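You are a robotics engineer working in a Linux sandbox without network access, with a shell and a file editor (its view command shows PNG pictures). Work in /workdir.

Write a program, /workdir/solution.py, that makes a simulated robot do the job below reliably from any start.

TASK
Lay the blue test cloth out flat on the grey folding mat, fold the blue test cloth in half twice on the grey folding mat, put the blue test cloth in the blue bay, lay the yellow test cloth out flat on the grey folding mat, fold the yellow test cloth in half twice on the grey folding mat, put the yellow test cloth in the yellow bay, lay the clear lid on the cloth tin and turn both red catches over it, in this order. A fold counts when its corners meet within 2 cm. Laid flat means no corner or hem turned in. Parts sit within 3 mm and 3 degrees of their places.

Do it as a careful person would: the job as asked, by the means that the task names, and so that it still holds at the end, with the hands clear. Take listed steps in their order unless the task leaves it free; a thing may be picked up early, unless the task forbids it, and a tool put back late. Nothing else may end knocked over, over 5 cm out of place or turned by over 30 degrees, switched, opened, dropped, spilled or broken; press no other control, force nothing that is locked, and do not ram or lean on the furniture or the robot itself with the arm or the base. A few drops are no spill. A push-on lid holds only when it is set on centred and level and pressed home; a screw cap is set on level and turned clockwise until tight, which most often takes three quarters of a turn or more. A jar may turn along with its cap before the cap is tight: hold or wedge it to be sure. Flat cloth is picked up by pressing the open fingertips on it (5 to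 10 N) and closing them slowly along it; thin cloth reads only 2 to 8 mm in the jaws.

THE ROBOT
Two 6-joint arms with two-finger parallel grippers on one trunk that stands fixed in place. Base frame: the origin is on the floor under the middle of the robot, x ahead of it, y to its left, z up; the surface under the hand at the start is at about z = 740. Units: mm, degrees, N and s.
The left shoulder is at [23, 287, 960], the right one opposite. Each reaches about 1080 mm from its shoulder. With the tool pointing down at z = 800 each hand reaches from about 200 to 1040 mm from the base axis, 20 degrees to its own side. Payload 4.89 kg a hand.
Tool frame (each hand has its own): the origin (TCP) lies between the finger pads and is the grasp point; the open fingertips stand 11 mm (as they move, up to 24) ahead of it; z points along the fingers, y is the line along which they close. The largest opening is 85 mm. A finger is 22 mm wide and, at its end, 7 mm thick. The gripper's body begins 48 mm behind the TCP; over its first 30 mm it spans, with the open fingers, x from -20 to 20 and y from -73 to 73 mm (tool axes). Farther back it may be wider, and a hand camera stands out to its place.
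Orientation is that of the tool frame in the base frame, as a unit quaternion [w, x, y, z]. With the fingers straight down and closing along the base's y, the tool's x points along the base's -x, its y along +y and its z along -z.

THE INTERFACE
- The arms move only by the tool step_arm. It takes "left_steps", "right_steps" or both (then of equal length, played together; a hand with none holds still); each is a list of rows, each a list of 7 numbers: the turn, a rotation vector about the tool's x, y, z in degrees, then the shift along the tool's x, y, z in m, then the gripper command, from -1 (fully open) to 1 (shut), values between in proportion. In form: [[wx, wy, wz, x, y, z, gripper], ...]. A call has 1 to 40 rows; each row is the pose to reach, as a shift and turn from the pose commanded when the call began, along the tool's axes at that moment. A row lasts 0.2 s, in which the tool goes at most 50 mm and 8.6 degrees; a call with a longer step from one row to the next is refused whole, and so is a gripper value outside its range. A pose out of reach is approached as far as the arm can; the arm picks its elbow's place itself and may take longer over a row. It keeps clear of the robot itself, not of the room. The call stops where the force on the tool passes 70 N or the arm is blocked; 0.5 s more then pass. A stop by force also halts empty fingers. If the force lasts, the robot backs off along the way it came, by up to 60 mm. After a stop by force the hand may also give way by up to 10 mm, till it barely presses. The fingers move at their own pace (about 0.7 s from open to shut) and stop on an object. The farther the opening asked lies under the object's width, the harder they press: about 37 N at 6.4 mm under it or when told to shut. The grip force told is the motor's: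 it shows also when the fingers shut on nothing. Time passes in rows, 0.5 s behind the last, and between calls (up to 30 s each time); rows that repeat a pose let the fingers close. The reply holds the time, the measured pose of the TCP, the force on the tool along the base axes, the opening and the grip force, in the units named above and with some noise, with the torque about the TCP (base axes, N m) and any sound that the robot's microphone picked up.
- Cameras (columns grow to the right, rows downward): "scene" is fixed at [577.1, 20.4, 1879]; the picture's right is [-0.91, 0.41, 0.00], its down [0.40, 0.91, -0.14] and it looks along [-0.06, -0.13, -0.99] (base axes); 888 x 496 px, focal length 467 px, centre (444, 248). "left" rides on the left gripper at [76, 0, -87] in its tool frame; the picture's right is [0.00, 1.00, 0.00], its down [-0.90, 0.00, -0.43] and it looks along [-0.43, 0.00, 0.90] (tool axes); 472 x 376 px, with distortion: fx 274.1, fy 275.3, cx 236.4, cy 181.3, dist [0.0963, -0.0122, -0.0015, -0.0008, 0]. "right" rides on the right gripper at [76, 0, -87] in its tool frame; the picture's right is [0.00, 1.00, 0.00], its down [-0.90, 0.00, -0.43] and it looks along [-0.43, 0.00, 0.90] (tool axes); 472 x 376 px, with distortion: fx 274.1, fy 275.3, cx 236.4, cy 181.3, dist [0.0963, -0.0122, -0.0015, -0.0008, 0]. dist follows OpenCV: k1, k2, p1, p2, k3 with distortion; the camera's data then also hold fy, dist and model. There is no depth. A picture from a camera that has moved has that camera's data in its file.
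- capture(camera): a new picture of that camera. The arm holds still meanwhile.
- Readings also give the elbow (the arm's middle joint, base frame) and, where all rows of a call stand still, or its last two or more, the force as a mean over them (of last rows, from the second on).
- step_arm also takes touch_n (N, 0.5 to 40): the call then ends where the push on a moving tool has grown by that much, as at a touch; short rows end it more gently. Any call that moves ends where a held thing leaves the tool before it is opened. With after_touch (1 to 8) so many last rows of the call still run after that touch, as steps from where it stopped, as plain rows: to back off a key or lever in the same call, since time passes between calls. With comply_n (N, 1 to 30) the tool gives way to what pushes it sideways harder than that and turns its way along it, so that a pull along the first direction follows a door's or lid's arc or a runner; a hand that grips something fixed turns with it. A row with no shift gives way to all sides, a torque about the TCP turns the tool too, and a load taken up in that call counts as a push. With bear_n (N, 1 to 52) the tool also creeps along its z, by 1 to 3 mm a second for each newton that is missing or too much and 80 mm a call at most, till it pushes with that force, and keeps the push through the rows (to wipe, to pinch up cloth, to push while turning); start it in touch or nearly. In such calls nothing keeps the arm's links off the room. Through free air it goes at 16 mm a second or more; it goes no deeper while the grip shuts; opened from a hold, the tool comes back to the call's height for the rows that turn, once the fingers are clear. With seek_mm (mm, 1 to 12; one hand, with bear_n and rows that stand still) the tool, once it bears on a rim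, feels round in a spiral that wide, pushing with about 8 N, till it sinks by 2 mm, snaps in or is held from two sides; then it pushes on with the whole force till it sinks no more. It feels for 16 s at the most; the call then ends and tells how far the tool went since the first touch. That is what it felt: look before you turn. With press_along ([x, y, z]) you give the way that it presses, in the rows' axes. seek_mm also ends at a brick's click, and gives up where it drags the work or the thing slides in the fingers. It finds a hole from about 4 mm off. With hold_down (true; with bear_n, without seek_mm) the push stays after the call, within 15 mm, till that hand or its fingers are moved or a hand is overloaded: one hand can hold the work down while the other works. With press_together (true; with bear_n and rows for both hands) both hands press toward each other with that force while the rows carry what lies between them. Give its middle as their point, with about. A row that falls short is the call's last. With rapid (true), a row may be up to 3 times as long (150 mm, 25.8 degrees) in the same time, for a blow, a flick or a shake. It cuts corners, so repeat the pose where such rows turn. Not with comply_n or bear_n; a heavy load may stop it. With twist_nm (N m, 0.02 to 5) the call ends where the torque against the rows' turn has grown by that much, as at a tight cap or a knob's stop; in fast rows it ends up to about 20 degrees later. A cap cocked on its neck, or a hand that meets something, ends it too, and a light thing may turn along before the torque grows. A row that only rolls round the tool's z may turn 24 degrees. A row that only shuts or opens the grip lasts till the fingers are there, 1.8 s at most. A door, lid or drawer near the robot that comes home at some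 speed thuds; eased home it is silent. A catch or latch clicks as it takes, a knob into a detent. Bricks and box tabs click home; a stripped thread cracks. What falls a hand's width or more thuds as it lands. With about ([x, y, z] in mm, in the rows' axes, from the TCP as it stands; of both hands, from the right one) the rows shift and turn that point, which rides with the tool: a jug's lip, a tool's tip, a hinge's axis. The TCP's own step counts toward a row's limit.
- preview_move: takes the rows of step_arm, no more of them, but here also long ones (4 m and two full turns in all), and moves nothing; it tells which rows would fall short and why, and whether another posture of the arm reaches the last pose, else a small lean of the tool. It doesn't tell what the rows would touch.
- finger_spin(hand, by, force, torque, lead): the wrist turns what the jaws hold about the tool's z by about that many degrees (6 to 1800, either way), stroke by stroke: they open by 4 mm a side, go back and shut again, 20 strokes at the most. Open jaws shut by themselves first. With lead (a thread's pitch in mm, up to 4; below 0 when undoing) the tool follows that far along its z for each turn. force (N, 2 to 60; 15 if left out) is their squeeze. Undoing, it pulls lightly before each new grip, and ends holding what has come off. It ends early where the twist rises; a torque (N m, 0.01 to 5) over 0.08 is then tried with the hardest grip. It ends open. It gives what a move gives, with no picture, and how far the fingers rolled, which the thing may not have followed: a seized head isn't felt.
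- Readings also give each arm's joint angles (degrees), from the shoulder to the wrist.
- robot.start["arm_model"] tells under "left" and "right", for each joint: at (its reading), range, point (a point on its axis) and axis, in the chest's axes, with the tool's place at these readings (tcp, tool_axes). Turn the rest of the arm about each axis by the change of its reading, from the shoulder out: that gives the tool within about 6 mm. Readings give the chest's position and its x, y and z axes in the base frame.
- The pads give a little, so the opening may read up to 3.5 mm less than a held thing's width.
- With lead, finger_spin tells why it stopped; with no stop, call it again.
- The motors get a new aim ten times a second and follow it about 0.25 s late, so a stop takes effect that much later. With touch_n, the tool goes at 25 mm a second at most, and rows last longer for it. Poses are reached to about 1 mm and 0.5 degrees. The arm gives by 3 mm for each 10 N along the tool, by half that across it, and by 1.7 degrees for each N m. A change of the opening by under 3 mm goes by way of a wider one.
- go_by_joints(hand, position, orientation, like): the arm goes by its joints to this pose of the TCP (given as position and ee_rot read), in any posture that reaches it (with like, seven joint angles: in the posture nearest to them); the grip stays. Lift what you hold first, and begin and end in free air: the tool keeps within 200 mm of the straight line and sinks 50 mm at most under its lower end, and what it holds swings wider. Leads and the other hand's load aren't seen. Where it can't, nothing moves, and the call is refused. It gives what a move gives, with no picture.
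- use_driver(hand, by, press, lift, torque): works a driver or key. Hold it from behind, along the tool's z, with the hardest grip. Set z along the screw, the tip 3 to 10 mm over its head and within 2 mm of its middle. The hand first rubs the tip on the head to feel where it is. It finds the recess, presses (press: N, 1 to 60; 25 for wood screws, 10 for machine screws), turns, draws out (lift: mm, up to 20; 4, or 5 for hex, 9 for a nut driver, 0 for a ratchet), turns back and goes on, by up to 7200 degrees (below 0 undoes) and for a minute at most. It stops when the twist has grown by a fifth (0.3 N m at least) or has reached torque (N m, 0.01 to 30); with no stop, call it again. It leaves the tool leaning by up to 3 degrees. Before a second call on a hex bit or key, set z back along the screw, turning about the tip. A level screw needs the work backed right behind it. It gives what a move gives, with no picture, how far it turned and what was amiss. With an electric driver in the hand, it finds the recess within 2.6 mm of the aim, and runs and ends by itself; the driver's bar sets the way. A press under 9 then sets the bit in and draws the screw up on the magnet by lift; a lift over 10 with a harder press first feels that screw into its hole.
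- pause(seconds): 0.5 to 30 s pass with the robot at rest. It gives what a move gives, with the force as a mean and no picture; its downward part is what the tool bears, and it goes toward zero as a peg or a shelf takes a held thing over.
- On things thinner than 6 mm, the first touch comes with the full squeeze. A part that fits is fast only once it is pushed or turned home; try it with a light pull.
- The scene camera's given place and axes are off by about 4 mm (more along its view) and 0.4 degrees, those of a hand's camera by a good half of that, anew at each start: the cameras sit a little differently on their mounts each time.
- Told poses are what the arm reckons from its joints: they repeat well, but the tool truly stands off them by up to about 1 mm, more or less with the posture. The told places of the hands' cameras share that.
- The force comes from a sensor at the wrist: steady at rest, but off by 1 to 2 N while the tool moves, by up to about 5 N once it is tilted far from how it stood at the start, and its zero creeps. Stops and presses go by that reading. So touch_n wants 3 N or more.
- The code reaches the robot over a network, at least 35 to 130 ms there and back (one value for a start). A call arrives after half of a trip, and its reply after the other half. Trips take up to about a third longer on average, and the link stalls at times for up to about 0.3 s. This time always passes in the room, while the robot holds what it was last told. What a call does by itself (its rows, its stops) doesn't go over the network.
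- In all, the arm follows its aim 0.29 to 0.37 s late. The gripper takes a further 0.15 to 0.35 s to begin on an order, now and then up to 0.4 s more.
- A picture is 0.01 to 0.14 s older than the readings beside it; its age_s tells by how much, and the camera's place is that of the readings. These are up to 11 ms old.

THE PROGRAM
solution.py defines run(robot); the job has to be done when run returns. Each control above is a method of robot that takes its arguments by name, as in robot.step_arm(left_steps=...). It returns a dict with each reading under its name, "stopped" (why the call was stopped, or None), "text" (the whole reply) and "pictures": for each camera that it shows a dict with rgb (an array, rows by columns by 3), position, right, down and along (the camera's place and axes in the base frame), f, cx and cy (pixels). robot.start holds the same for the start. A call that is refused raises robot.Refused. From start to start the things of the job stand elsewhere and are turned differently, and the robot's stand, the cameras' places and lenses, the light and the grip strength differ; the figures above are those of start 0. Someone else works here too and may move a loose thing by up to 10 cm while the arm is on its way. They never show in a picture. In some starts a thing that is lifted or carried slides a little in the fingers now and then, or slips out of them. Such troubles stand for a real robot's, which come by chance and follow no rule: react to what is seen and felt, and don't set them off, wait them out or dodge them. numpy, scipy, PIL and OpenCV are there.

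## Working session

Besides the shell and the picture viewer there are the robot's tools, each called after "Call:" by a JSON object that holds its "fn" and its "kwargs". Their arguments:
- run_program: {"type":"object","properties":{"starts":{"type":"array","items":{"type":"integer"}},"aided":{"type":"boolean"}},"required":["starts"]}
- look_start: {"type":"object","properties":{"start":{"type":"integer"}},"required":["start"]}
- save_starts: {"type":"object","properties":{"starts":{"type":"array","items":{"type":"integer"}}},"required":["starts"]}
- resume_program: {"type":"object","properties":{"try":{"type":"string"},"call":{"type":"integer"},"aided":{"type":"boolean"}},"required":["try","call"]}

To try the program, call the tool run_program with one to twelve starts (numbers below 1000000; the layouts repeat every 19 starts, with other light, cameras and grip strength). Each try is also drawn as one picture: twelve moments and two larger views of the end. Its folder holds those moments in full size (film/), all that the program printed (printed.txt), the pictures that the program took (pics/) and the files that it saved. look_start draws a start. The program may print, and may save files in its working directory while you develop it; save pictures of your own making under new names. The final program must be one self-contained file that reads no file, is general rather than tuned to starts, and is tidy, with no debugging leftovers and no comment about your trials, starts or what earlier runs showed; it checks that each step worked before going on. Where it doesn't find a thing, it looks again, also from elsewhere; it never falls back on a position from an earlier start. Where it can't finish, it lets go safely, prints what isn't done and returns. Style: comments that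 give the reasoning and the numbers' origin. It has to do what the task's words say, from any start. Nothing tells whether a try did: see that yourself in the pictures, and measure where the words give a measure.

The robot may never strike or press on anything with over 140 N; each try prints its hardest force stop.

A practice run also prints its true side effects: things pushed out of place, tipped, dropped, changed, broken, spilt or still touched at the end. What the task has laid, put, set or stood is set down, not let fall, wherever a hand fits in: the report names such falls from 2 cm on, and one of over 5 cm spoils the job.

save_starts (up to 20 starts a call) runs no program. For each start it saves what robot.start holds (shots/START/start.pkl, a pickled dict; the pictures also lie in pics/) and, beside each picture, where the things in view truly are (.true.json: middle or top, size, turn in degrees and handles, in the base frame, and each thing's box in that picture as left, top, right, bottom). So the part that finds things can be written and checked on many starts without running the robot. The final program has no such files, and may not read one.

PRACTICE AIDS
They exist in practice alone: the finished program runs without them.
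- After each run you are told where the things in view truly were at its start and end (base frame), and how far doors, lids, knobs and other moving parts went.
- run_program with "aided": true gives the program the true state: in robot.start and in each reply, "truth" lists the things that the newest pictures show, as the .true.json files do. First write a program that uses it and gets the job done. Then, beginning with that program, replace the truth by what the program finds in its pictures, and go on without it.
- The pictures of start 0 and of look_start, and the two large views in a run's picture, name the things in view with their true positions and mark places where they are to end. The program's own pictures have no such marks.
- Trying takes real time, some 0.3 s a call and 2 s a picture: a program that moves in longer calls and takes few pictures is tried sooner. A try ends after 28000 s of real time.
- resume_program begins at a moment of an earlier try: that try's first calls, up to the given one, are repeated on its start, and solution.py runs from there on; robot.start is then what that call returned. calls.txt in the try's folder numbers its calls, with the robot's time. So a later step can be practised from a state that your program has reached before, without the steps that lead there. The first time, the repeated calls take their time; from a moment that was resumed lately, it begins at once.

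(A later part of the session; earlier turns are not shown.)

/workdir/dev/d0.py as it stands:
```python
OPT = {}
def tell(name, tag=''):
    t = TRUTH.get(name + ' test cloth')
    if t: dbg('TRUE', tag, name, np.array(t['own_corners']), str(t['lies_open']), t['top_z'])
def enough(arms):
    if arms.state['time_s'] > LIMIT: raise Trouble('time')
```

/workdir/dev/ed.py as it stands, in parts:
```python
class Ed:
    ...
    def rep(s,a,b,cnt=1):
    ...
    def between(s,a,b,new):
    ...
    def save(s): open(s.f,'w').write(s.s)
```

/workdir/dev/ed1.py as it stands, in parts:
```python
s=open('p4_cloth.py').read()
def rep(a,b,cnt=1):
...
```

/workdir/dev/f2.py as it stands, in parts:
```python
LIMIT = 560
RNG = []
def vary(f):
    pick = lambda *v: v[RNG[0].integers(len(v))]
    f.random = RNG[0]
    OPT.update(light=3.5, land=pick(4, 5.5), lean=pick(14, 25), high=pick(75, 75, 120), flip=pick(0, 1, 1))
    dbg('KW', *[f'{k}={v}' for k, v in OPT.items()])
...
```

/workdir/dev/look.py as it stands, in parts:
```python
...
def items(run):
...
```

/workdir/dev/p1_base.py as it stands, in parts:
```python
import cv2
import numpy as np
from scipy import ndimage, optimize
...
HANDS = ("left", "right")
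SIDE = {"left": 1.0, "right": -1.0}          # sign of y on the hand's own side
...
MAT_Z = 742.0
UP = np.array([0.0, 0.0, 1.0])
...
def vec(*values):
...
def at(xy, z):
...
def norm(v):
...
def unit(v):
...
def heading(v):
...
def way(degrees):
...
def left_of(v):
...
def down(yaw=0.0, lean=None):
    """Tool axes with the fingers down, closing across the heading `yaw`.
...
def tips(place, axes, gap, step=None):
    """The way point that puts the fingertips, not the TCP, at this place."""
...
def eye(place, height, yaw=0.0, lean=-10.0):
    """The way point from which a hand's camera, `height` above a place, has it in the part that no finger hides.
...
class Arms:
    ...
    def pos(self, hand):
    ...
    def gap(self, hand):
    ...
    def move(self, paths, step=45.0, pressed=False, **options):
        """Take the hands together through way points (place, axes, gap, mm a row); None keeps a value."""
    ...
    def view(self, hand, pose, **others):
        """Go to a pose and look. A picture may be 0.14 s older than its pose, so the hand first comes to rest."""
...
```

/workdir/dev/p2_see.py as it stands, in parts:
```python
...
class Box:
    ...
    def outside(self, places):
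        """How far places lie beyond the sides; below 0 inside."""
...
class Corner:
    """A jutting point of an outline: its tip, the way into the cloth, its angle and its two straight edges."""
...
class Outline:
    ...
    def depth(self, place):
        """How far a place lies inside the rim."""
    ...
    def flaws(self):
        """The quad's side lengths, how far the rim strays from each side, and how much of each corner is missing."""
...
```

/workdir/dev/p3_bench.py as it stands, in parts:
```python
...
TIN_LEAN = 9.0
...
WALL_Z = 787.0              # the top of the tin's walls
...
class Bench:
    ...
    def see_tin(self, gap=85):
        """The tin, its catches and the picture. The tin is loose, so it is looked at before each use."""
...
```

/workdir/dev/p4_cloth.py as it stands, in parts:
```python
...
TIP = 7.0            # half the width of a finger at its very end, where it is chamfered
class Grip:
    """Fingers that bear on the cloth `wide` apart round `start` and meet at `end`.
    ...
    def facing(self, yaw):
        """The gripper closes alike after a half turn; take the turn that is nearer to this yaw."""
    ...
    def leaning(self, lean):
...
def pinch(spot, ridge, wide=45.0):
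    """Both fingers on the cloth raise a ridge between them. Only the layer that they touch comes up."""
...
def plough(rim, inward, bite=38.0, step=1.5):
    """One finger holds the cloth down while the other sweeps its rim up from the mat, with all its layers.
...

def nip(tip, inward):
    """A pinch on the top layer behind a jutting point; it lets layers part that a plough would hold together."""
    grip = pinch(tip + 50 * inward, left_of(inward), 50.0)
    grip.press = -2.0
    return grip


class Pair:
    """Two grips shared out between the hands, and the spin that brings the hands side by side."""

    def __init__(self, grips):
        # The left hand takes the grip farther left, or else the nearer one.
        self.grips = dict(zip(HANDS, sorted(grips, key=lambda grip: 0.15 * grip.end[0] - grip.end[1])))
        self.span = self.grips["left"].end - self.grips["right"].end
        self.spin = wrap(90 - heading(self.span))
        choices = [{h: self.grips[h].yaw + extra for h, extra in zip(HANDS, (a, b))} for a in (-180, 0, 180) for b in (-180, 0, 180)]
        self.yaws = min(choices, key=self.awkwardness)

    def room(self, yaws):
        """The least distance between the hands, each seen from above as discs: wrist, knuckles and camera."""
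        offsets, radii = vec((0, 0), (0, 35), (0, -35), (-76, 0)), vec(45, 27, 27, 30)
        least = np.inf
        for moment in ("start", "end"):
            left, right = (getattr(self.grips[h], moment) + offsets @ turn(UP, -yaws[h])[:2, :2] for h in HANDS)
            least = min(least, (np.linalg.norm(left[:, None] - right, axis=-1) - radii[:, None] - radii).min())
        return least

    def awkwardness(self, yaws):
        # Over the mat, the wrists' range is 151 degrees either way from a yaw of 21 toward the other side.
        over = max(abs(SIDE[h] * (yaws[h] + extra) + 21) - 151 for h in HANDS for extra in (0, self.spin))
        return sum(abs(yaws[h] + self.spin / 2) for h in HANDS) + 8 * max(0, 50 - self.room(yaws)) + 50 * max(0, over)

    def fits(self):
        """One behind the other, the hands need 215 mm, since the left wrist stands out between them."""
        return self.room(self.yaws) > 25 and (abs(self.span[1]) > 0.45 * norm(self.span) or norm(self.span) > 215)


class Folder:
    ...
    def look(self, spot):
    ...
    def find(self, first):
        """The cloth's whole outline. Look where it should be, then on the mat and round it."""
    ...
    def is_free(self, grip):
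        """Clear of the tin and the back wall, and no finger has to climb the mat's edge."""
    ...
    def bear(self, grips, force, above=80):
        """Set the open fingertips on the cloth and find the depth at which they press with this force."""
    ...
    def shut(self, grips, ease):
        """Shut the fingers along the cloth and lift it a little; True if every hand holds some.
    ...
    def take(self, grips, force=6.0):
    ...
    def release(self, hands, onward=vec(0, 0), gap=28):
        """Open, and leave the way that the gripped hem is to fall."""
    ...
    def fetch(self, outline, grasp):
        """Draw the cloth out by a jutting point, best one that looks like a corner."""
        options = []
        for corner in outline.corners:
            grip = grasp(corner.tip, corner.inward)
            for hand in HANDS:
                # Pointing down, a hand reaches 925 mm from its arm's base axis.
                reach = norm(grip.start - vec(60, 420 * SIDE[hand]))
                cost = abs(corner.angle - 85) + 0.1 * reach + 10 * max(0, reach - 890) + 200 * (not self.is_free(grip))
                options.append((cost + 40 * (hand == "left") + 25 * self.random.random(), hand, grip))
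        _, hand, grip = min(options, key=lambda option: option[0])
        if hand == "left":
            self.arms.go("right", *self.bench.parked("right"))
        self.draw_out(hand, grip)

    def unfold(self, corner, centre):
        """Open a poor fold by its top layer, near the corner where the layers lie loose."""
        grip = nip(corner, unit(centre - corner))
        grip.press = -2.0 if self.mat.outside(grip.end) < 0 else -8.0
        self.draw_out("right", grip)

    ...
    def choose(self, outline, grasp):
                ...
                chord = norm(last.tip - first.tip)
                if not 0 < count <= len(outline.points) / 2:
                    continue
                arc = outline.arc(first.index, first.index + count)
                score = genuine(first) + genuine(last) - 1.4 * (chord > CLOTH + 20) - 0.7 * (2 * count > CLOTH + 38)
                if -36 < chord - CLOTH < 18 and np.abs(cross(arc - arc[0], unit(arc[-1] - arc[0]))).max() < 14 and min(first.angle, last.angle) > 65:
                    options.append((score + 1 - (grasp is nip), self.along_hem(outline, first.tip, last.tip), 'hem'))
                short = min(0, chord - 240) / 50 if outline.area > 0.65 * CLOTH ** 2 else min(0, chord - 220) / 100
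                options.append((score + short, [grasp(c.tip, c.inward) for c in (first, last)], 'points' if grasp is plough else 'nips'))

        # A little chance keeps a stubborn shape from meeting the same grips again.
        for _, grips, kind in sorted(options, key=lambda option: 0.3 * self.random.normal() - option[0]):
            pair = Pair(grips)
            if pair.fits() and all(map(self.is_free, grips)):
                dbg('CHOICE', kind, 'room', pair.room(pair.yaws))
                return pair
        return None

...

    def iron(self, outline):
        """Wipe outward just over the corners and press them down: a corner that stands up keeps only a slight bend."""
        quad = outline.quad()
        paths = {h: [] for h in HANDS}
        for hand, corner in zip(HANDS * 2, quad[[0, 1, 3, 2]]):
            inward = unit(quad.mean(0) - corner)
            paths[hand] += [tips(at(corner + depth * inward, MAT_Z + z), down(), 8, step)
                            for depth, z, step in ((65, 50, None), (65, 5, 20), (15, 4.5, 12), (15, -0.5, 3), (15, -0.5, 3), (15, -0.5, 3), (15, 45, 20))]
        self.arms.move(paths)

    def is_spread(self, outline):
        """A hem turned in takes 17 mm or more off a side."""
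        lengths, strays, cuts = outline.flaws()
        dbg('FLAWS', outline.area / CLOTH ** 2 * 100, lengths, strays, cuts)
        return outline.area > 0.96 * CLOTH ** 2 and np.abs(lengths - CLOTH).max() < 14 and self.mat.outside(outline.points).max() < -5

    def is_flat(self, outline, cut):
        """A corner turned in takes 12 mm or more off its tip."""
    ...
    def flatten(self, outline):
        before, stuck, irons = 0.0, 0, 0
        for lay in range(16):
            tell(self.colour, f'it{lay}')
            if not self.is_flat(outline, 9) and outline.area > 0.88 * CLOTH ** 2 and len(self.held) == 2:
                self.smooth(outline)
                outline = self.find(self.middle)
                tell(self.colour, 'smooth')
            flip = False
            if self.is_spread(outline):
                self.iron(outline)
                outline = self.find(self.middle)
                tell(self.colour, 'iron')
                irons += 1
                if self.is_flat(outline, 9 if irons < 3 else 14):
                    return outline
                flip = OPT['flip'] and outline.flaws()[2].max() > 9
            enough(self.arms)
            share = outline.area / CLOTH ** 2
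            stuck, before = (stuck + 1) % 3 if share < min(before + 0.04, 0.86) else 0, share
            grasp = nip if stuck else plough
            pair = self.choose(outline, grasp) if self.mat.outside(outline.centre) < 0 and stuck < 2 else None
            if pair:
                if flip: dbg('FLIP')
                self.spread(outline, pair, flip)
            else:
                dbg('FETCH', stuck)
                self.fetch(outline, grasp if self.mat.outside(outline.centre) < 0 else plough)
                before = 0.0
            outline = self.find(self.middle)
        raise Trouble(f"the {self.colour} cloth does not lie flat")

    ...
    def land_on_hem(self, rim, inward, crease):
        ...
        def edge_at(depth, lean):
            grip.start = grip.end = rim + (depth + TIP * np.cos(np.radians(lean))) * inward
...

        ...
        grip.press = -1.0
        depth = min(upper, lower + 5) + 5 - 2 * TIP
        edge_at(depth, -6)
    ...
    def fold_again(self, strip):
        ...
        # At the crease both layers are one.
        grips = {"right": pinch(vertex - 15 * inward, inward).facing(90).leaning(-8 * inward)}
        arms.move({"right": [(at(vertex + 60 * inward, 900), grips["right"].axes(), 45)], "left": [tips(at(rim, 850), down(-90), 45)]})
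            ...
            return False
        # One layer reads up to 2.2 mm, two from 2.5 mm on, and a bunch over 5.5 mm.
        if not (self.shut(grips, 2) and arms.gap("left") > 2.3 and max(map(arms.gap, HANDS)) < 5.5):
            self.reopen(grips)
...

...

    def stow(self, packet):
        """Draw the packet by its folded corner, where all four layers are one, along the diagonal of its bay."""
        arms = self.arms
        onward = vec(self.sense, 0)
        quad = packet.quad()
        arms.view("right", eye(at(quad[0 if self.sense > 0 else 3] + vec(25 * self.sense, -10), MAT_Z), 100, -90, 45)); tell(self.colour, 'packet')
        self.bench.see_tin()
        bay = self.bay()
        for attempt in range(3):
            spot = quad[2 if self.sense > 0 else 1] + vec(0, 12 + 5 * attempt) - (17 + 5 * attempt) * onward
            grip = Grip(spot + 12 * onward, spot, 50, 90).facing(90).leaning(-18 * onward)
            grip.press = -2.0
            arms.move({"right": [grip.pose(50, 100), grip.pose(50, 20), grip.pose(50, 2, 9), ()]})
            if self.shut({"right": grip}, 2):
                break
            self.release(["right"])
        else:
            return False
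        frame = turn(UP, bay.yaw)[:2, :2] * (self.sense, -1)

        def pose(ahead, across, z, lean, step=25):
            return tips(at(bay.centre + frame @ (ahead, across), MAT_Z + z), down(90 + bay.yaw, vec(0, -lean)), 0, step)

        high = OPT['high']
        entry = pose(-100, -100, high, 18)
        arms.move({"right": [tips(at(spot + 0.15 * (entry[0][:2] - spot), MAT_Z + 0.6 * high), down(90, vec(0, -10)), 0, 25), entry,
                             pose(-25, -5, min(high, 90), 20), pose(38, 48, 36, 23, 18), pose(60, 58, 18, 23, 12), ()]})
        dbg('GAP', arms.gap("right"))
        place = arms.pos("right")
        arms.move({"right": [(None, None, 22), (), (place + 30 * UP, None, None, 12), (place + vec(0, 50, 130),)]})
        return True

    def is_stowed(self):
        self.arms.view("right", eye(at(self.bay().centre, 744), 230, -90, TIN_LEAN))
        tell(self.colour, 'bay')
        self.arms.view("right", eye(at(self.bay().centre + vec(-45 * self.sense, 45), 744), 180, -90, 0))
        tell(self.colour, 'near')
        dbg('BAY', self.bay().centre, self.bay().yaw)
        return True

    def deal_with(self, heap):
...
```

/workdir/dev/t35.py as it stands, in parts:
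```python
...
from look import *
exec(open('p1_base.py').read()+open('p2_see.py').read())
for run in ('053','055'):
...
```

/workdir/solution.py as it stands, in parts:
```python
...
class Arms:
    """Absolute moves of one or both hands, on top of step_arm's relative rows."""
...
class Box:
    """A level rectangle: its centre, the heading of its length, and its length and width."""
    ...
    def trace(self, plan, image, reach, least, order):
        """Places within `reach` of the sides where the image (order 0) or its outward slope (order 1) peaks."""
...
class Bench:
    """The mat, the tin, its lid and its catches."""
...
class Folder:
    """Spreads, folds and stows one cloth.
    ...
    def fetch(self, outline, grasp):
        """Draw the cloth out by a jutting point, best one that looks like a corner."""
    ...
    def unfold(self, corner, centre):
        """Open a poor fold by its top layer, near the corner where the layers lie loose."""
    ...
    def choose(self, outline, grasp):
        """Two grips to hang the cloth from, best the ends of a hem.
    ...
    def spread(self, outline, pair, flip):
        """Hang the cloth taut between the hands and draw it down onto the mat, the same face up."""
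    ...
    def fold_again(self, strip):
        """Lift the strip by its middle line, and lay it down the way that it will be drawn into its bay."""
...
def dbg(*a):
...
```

View /workdir/dev/v/s.jpg

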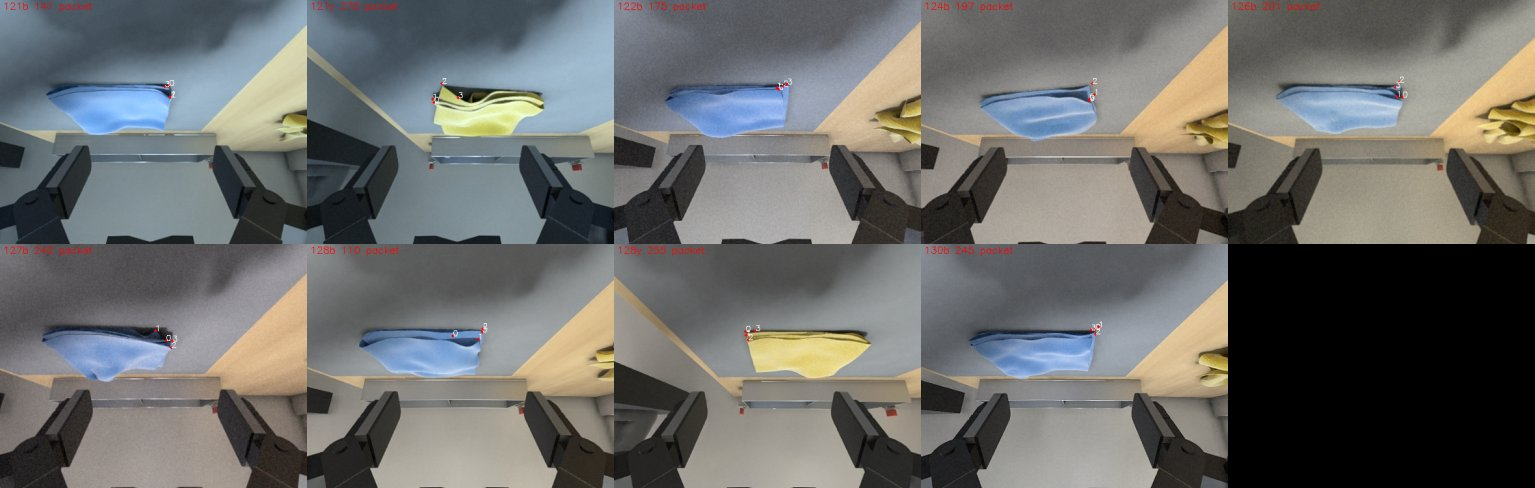

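```bash
cd /workdir/dev; cp p4_cloth.py p4_063.py; cat ed.py; cat > ed2.py <<'EOF'
from ed import Ed
e = Ed('p4_cloth.py')
e.between('def nip(tip, inward):', 'class Pair:', '''def flank(corner, side):
    """A plough on the edge ahead of (side 1) or behind (side -1) a jutting point, clear of its tip."""
    along = way(heading(corner.inward) - side * corner.angle / 2)
    return plough(corner.tip + 30 * along, side * left_of(along))


def nip(corner, side=0):
    """A pinch on the top layer behind a jutting point; it lets layers part that a plough would hold together."""
    grip = pinch(corner.tip + 50 * corner.inward, left_of(corner.inward), 50.0)
    grip.press = -2.0
    return grip


''')
e.between('        for corner in outline.corners:\n            grip = grasp(', '        _, hand, grip = min(', '''        for corner, side, hand in itertools.product(outline.corners, (1, -1), HANDS):
            grip = grasp(corner, side)
            # Pointing down, a hand reaches 925 mm from its arm's base axis.
            reach = norm(grip.start - vec(60, 420 * SIDE[hand]))
            cost = abs(corner.angle - 85) + 0.1 * reach + 10 * max(0, reach - 890) + 200 * (not self.is_free(grip))
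            cost += 0.6 * max(0, 60 - corner.edges[side < 0]) + 40 * (hand == "left")
            options.append((cost + 25 * self.random.random(), hand, grip))
''')
e.rep('''        grip = nip(corner, unit(centre - corner))
''', '''        grip = nip(Corner(0, corner, unit(centre - corner), 90, None))
''')
e.rep('''                options.append((score + short, [grasp(c.tip, c.inward) for c in (first, last)], 'points' if grasp is plough else 'nips'))
''', '''                for one, two in itertools.product((1, -1), repeat=2):
                    # The edges that face each other are the likeliest to be one hem.
                    crooked = (max(0, 50 - first.edges[one < 0]) + max(0, 50 - last.edges[two < 0])) / 60
                    options.append((score + short - crooked + 0.2 * (one - two - 2), [grasp(first, one), grasp(last, two)], 'points' if grasp is flank else 'nips'))
''')
e.rep('''key=lambda option: 0.3 * self.random.normal() - option[0])''', '''key=lambda option: 0.2 * self.random.normal() - option[0])''')
e.between('    def iron(self, outline):', '    def is_spread(', '''    def wipe(self, outline):
        """Stroke outward along the hem with the worst corner, so that a tip that lies on top is turned out."""
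        quad = outline.quad()
        ends = quad[[0, 1]] if outline.flaws()[2].argmax() < 2 else quad[[3, 2]]
        along = unit(ends[0] - ends[1])
        inward = left_of(along) * np.sign(left_of(along) @ (quad.mean(0) - ends[0]))
        grips = {h: pinch(end - 50 * SIDE[h] * along + 13 * inward, inward, 12).facing(0) for h, end in zip(HANDS, ends)}
        for grip in grips.values():
            grip.press = -1.0
        if self.bear(grips, 2.5):
            poses = {h: g.pose(g.wide, -g.press)[0] for h, g in grips.items()}
            shifts = {h: at(58 * SIDE[h] * along - 9 * inward, 0) for h in HANDS}
            self.arms.move({h: [(p,), (p + shifts[h], None, None, 8), (), (p + shifts[h] + 40 * UP, None, None, 20)] for h, p in poses.items()}, pressed=True)

''')
e.between('            flip = False\n', '            enough(self.arms)\n            share', '''            flip = False
            if self.is_spread(outline):
                irons += 1
                if not self.is_flat(outline, 10):
                    self.wipe(outline)
                    outline = self.find(self.middle)
                    tell(self.colour, 'iron')
                if self.is_flat(outline, 10 if irons < 3 else 16):
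                    return outline
                flip = outline.flaws()[2].max() > 10
''')
e.rep('grasp = nip if stuck else plough', 'grasp = nip if stuck else flank')
e.rep('grasp if self.mat.outside(outline.centre) < 0 else plough)', 'grasp if self.mat.outside(outline.centre) < 0 else flank)')
e.rep('depth = min(upper, lower + 5) + 5 - 2 * TIP', "depth = lower + OPT['land'] - OPT['drag']")
e.rep('pinch(vertex - 15 * inward, inward).facing(90).leaning(-8 * inward)', "pinch(vertex - OPT['inset'] * inward, inward).facing(90).leaning({15: -8, 8: -3, 3: 8}[OPT['inset']] * inward)")
e.rep('''        # One layer reads up to 2.2 mm, two from 2.5 mm on, and a bunch over 5.5 mm.
        if not (self.shut(grips, 2) and arms.gap("left") > 2.3 and max''', '''        # A bunch reads over 5.5 mm.
        if not (self.shut(grips, 2) and max''')
e.between('    def stow(self, packet):', '    def is_stowed(', '''    def stow(self, packet):
        """Hang the packet by the middle of its last fold, and draw it into its bay over the wall between the bays.

        Hanging along the weave, no layer can lag behind another.
        """
        arms = self.arms
        quad = packet.quad()
        arms.view("right", eye(at(quad[0 if self.sense > 0 else 3] + vec(25 * self.sense, -10), MAT_Z), 100, -90, 45)); tell(self.colour, 'packet')
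        self.bench.see_tin()
        bay = self.bay()
        first, last = quad[2:] if self.sense > 0 else quad[:2]
        inward = left_of(unit(last - first))
        rim = (first + last) / 2
        rim = rim - packet.depth(rim) * inward
        if OPT['hold'] == 'A':
            grip = Grip(rim + 5 * inward, rim + 17 * inward, 50, heading(inward) + 90).facing(90).leaning(18 * inward)
            grip.press = -2.0
            arms.move({"right": [grip.pose(50, 100), grip.pose(50, 20), grip.pose(50, 2, 9), ()]})
            held = self.shut({"right": grip}, 2)
        else:
            grip = plough(rim, inward, 38, 5).facing(90)
            grip.press = 0.0
            held = self.take({"right": grip})
        if not held:
            self.release(["right"])
            return False
        hang = 140 - norm(grip.end - rim)

        def pose(ahead, z, lean=0, step=25):
            return tips(at(bay.centre + ahead * self.sense * way(bay.yaw), z), down(90 + bay.yaw, vec(self.sense * lean, -TIN_LEAN)), 0, step)

        end, high = hang - 66, WALL_Z + hang + 25
        arms.move({"right": [tips(at(grip.end + 0.4 * hang * inward, MAT_Z + 0.8 * hang), down(grip.yaw), 0, 20),
                             tips(at(grip.end + 0.8 * hang * inward, high), down(grip.yaw), 0, 25), pose(-115, high, 0, 30), (), ()]})
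        arms.look("right"); tell(self.colour, 'carry')
        arms.move({"right": [pose(-105, WALL_Z + hang - 8, 0, 20), pose(-40, WALL_Z + 0.55 * hang), pose(end - 22, 785, 4, 18), pose(end, 764, 6, 12), ()]})
        dbg('GAP', arms.gap("right"))
        place = arms.pos("right")
        arms.move({"right": [(None, None, 24), (), (place + vec(4 * self.sense, 0, 35), None, None, 12), (place + vec(0, 30, 130),)]})
        return True

''')
e.save()
e = Ed('p1_base.py'); 
if 'import itertools' not in open('p1_base.py').read(): e.rep('import cv2\n', 'import itertools\n\nimport cv2\n'); e.save()
e = Ed('f2.py'); e.rep("light=3.5, land=pick(4, 5.5), lean=pick(14, 25), high=pick(75, 75, 120), flip=pick(0, 1, 1)", "light=3.5, land=4.5, lean=25, drag=pick(9, 13), inset=pick(15, 8, 3), hold=pick('A', 'B')"); e.rep('LIMIT = 560', 'LIMIT = 500'); e.save()
EOF
python3 ed2.py; ./mk.sh p1_base.py p2_see.py p3_bench.py p4_cloth.py d0.py f2.py; python3 -m pyflakes ../solution.py 2>/dev/null | head; sed -n '/def flatten/,/def is_folded/p' p4_cloth.py
```

```text
class Ed:
    def __init__(s,f): s.f=f; s.s=open(f).read()
    def rep(s,a,b,cnt=1):
        assert s.s.count(a)==cnt,(a,s.s.count(a)); s.s=s.s.replace(a,b)
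    def between(s,a,b,new):
        i=s.s.index(a); j=s.s.index(b,i); s.s=s.s[:i]+new+s.s[j:]
    def save(s): open(s.f,'w').write(s.s)
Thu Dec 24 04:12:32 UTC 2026
    def flatten(self, outline):
        before, stuck, irons = 0.0, 0, 0
        for lay in range(16):
            tell(self.colour, f'it{lay}')
            if not self.is_flat(outline, 9) and outline.area > 0.88 * CLOTH ** 2 and len(self.held) == 2:
                self.smooth(outline)
                outline = self.find(self.middle)
                tell(self.colour, 'smooth')
            flip = False
            if self.is_spread(outline):
                irons += 1
                if not self.is_flat(outline, 10):
                    self.wipe(outline)
                    outline = self.find(self.middle)
                    tell(self.colour, 'iron')
                if self.is_flat(outline, 10 if irons < 3 else 16):
                    return outline
                flip = outline.flaws()[2].max() > 10
            enough(self.arms)
            share = outline.area / CLOTH ** 2
            stuck, before = (stuck + 1) % 3 if share < min(before + 0.04, 0.86) else 0, share
            grasp = nip if stuck else flank
            pair = self.choose(outline, grasp) if self.mat.outside(outline.centre) < 0 and stuck < 2 else None
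            if pair:
                if flip: dbg('FLIP')
                self.spread(outline, pair, flip)
            else:
                dbg('FETCH', stuck)
                self.fetch(outline, grasp if self.mat.outside(outline.centre) < 0 else flank)
                before = 0.0
            outline = self.find(self.middle)
        raise Trouble(f"the {self.colour} cloth does not lie flat")

    def is_folded(self, outline, size):
```

```bash
cd /workdir/dev; cat > mock.py <<'EOF'
# a teleporting robot, to catch exceptions and refused rows offline
import numpy as np, sys, pickle, glob
from scipy.spatial.transform import Rotation as R
from look import items
import importlib.util
def load():
    spec=importlib.util.spec_from_file_location('sol','../solution.py'); m=importlib.util.module_from_spec(spec); spec.loader.exec_module(m)
    m.dbg=lambda *a: None; m.tell=lambda *a: None; m.enough=lambda a: None
    return m
class Fake:
    class Refused(Exception): pass
    def __init__(s,cap):
        s.st=dict(cap['state']); s.start=dict(s.st); s.cap=cap; s.t=0; s.trace=[]
    def capture(s,camera): return dict(s.st,pictures={camera:s.cap['pic']})
    def step_arm(s,**kw):
        for h in('left','right'):
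            rows=kw.get(h+'_steps')
            if rows is None: continue
            rows=np.array(rows); assert len(rows)<=40 and np.abs(rows[:,6]).max()<=1
            d=np.diff(np.vstack([np.zeros(3),rows[:,3:6]]),axis=0); assert np.linalg.norm(d,axis=1).max()<=0.05,d
            rr=R.from_rotvec(np.vstack([np.zeros(3),rows[:,:3]]),degrees=True); assert np.degrees((rr[:-1].inv()*rr[1:]).magnitude()).max()<=8.6
            w,x,y,z=s.st[h+'_ee_rot']; r=R.from_quat([x,y,z,w]); p=np.array(s.st[h+'_position'])+r.apply(rows[-1,3:6]*1000)
            x,y,z,w=(r*rr[-1]).as_quat(); s.st[h+'_ee_rot']=[w,x,y,z]; s.st[h+'_position']=p.tolist(); s.st[h+'_finger_gap']=max(2,(1-rows[-1,6])*42.5)
            s.st[h+'_ft_force']=[0,0,6.0 if p[2]<768 else 0]; s.trace.append((h,np.round(p).tolist()))
        s.t+=len(rows)*.2+.6
        return dict(s.st,stopped=None,text='')
def setup(m,it):
    r=Fake(it['cap']); a=m.Arms(r); b=m.Bench(a)
    b.mat=np.array(it['cap']['truth']['grey folding mat']['top'][:2]); b.grey=(1,1,1); b.tin=m.Box(b.mat+m.vec(45,-360),0,(358,184)); b.see_tin=lambda *a: (b.tin,None,None)
    f=m.Folder(a,b,it['colour']); o=f.look(it['c'][:,:2].mean(0)); return r,f,o
if __name__=='__main__':
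    m=load(); m.OPT.update(light=3.5, land=4.5, lean=25, drag=9, inset=3, hold='A')
    for it in items('063_start128'):
        if 'grey folding mat' not in it['cap']['truth']: continue
        r,f,o=setup(m,it); t=it['tag']
        if t=='it0': f.fetch(o,m.flank); f.fetch(o,m.nip)
        elif t[:2]=='it':
            for g in (m.flank,m.nip):
                p=f.choose(o,g)
                if p: f.spread(o,p,False)
        elif t=='iron': f.wipe(o); print(r.trace[-2:], o.quad().round())
        elif t=='fold1': f.fold_again(o); f.unfold(o.quad()[0],o.centre)
        elif t=='fold2':
            for m.OPT['hold'] in 'AB': f.stow(o)
            print(r.trace[-5:], f.bay().centre)
        print(t,round(r.t),end='; ')
EOF
python3 mock.py
```

```text
Traceback (most recent call last):
  File "/workdir/dev/mock.py", line 35, in <module>
    r,f,o=setup(m,it); t=it['tag']
          ~~~~~^^^^^^
  File "/workdir/dev/mock.py", line 28, in setup
    r=Fake(it['cap']); a=m.Arms(r); b=m.Bench(a)
                         ~~~~~~^^^
  File "/workdir/dev/../solution.py", line 139, in __init__
    self.order = {h: 0.0 if self.gap(h) < 10 else min(85.0, round(self.gap(h))) for h in HANDS}
                            ~~~~~~~~^^^
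  File "/workdir/dev/../solution.py", line 155, in gap
    return self.state[hand + "_finger_gap"]
           ~~~~~~~~~~^^^^^^^^^^^^^^^^^^^^^^
KeyError: 'left_finger_gap'
```

```bash
cd /workdir/dev; python3 - <<'EOF'
from ed import Ed
e=Ed('mock.py')
e.rep("s.st=dict(cap['state']);","s.st={h+k:v for h,y in(('left',200),('right',-300)) for k,v in(('_position',[500,y,1000]),('_ee_rot',[0,0,1,0]),('_finger_gap',85),('_ft_force',[0,0,0]))};")
e.save()
EOF
python3 mock.py
```

```text
it0 34; it1 51; it2 48; it3 46; smooth 2; [('left', [400.0, 76.0, 809.0]), ('right', [391.0, -213.0, 809.0])] [[ 395.   68.]
 [ 387. -205.]
 [ 658. -210.]
 [ 669.   67.]]
iron 9; it4 46; smooth 2; [('left', [655.0, 83.0, 809.0]), ('right', [656.0, -211.0, 809.0])] [[ 382.   62.]
 [ 386. -210.]
 [ 660. -203.]
 [ 659.   75.]]
iron 10; Traceback (most recent call last):
  File "/workdir/dev/mock.py", line 42, in <module>
    elif t=='fold1': f.fold_again(o); f.unfold(o.quad()[0],o.centre)
                     ~~~~~~~~~~~~^^^
  File "/workdir/dev/../solution.py", line 1264, in fold_again
    grips["left"] = self.land_on_hem(rim, inward, grips["right"])
                    ~~~~~~~~~~~~~~~~^^^^^^^^^^^^^^^^^^^^^^^^^^^^^
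  File "/workdir/dev/../solution.py", line 1231, in land_on_hem
    if not (self.bear({"right": crease}, 6.0, 25) and self.bear({"left": grip}, OPT['light'], 14)):
                                                      ~~~~~~~~~^^^^^^^^^^^^^^^^^^^^^^^^^^^^^^^^^^
  File "/workdir/dev/../solution.py", line 910, in bear
    if not arms.move({h: [g.pose(g.wide, above), g.pose(g.wide, min(above, 25)), ()] for h, g in grips.items()}):
           ~~~~~~~~~^^^^^^^^^^^^^^^^^^^^^^^^^^^^^^^^^^^^^^^^^^^^^^^^^^^^^^^^^^^^^^^^^^^^^^^^^^^^^^^^^^^^^^^^^^^^
  File "/workdir/dev/../solution.py", line 202, in move
    return self.play(poses, pressed, **options)
           ~~~~~~~~~^^^^^^^^^^^^^^^^^^^^^^^^^^^
  File "/workdir/dev/../solution.py", line 176, in play
    reply = self.note(self.robot.step_arm(**rows, **options))
                      ~~~~~~~~~~~~~~~~~~~^^^^^^^^^^^^^^^^^^^
  File "/workdir/dev/mock.py", line 25, in step_arm
    s.t+=len(rows)*.2+.6
         ~~~^^^^^^
TypeError: object of type 'NoneType' has no len()
```

```bash
cd /workdir/dev; sed -i 's/s.t+=len(rows)\*.2+.6/s.t+=len(kw.get("left_steps") or kw["right_steps"])*.2+.6/' mock.py; python3 mock.py 2>&1 | tail -12
```

```text
iron 10; fold1 45; hover 2; drag 2; drag 2; rock 2; hang 2; [('right', [493.0, -196.0, 771.0]), ('right', [493.0, -196.0, 787.0]), ('right', [565.0, -438.0, 938.0]), ('right', [417.0, -438.0, 788.0]), ('right', [417.0, -408.0, 918.0])] [ 450. -442.]
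fold2 56; packet 2; bay 2; near 2; it0 36; it1 50; it2 47; it3 46; smooth 2; [('left', [609.0, 63.0, 809.0]), ('right', [609.0, -227.0, 809.0])] [[ 339.   52.]
 [ 339. -217.]
 [ 613. -219.]
 [ 613.   55.]]
iron 10; fold1 45; hover 2; drag 2; rock 2; [('right', [572.0, -98.0, 771.0]), ('right', [572.0, -98.0, 787.0]), ('right', [515.0, -438.0, 938.0]), ('right', [663.0, -438.0, 788.0]), ('right', [663.0, -408.0, 918.0])] [ 630. -442.]
fold2 58; it0 35; it1 46; it2 46; smooth 2; [('left', [341.0, 62.0, 809.0]), ('right', [338.0, -226.0, 809.0])] [[ 337.   54.]
 [ 334. -218.]
 [ 612. -220.]
 [ 611.   54.]]
iron 9; fold1 45; hover 2; drag 2; drag 2; rock 2; hang 2; [('right', [500.0, -191.0, 771.0]), ('right', [500.0, -191.0, 787.0]), ('right', [515.0, -438.0, 938.0]), ('right', [663.0, -438.0, 788.0]), ('right', [663.0, -408.0, 918.0])] [ 630. -442.]
fold2 56; packet 2; bay 2; near 2; 
```

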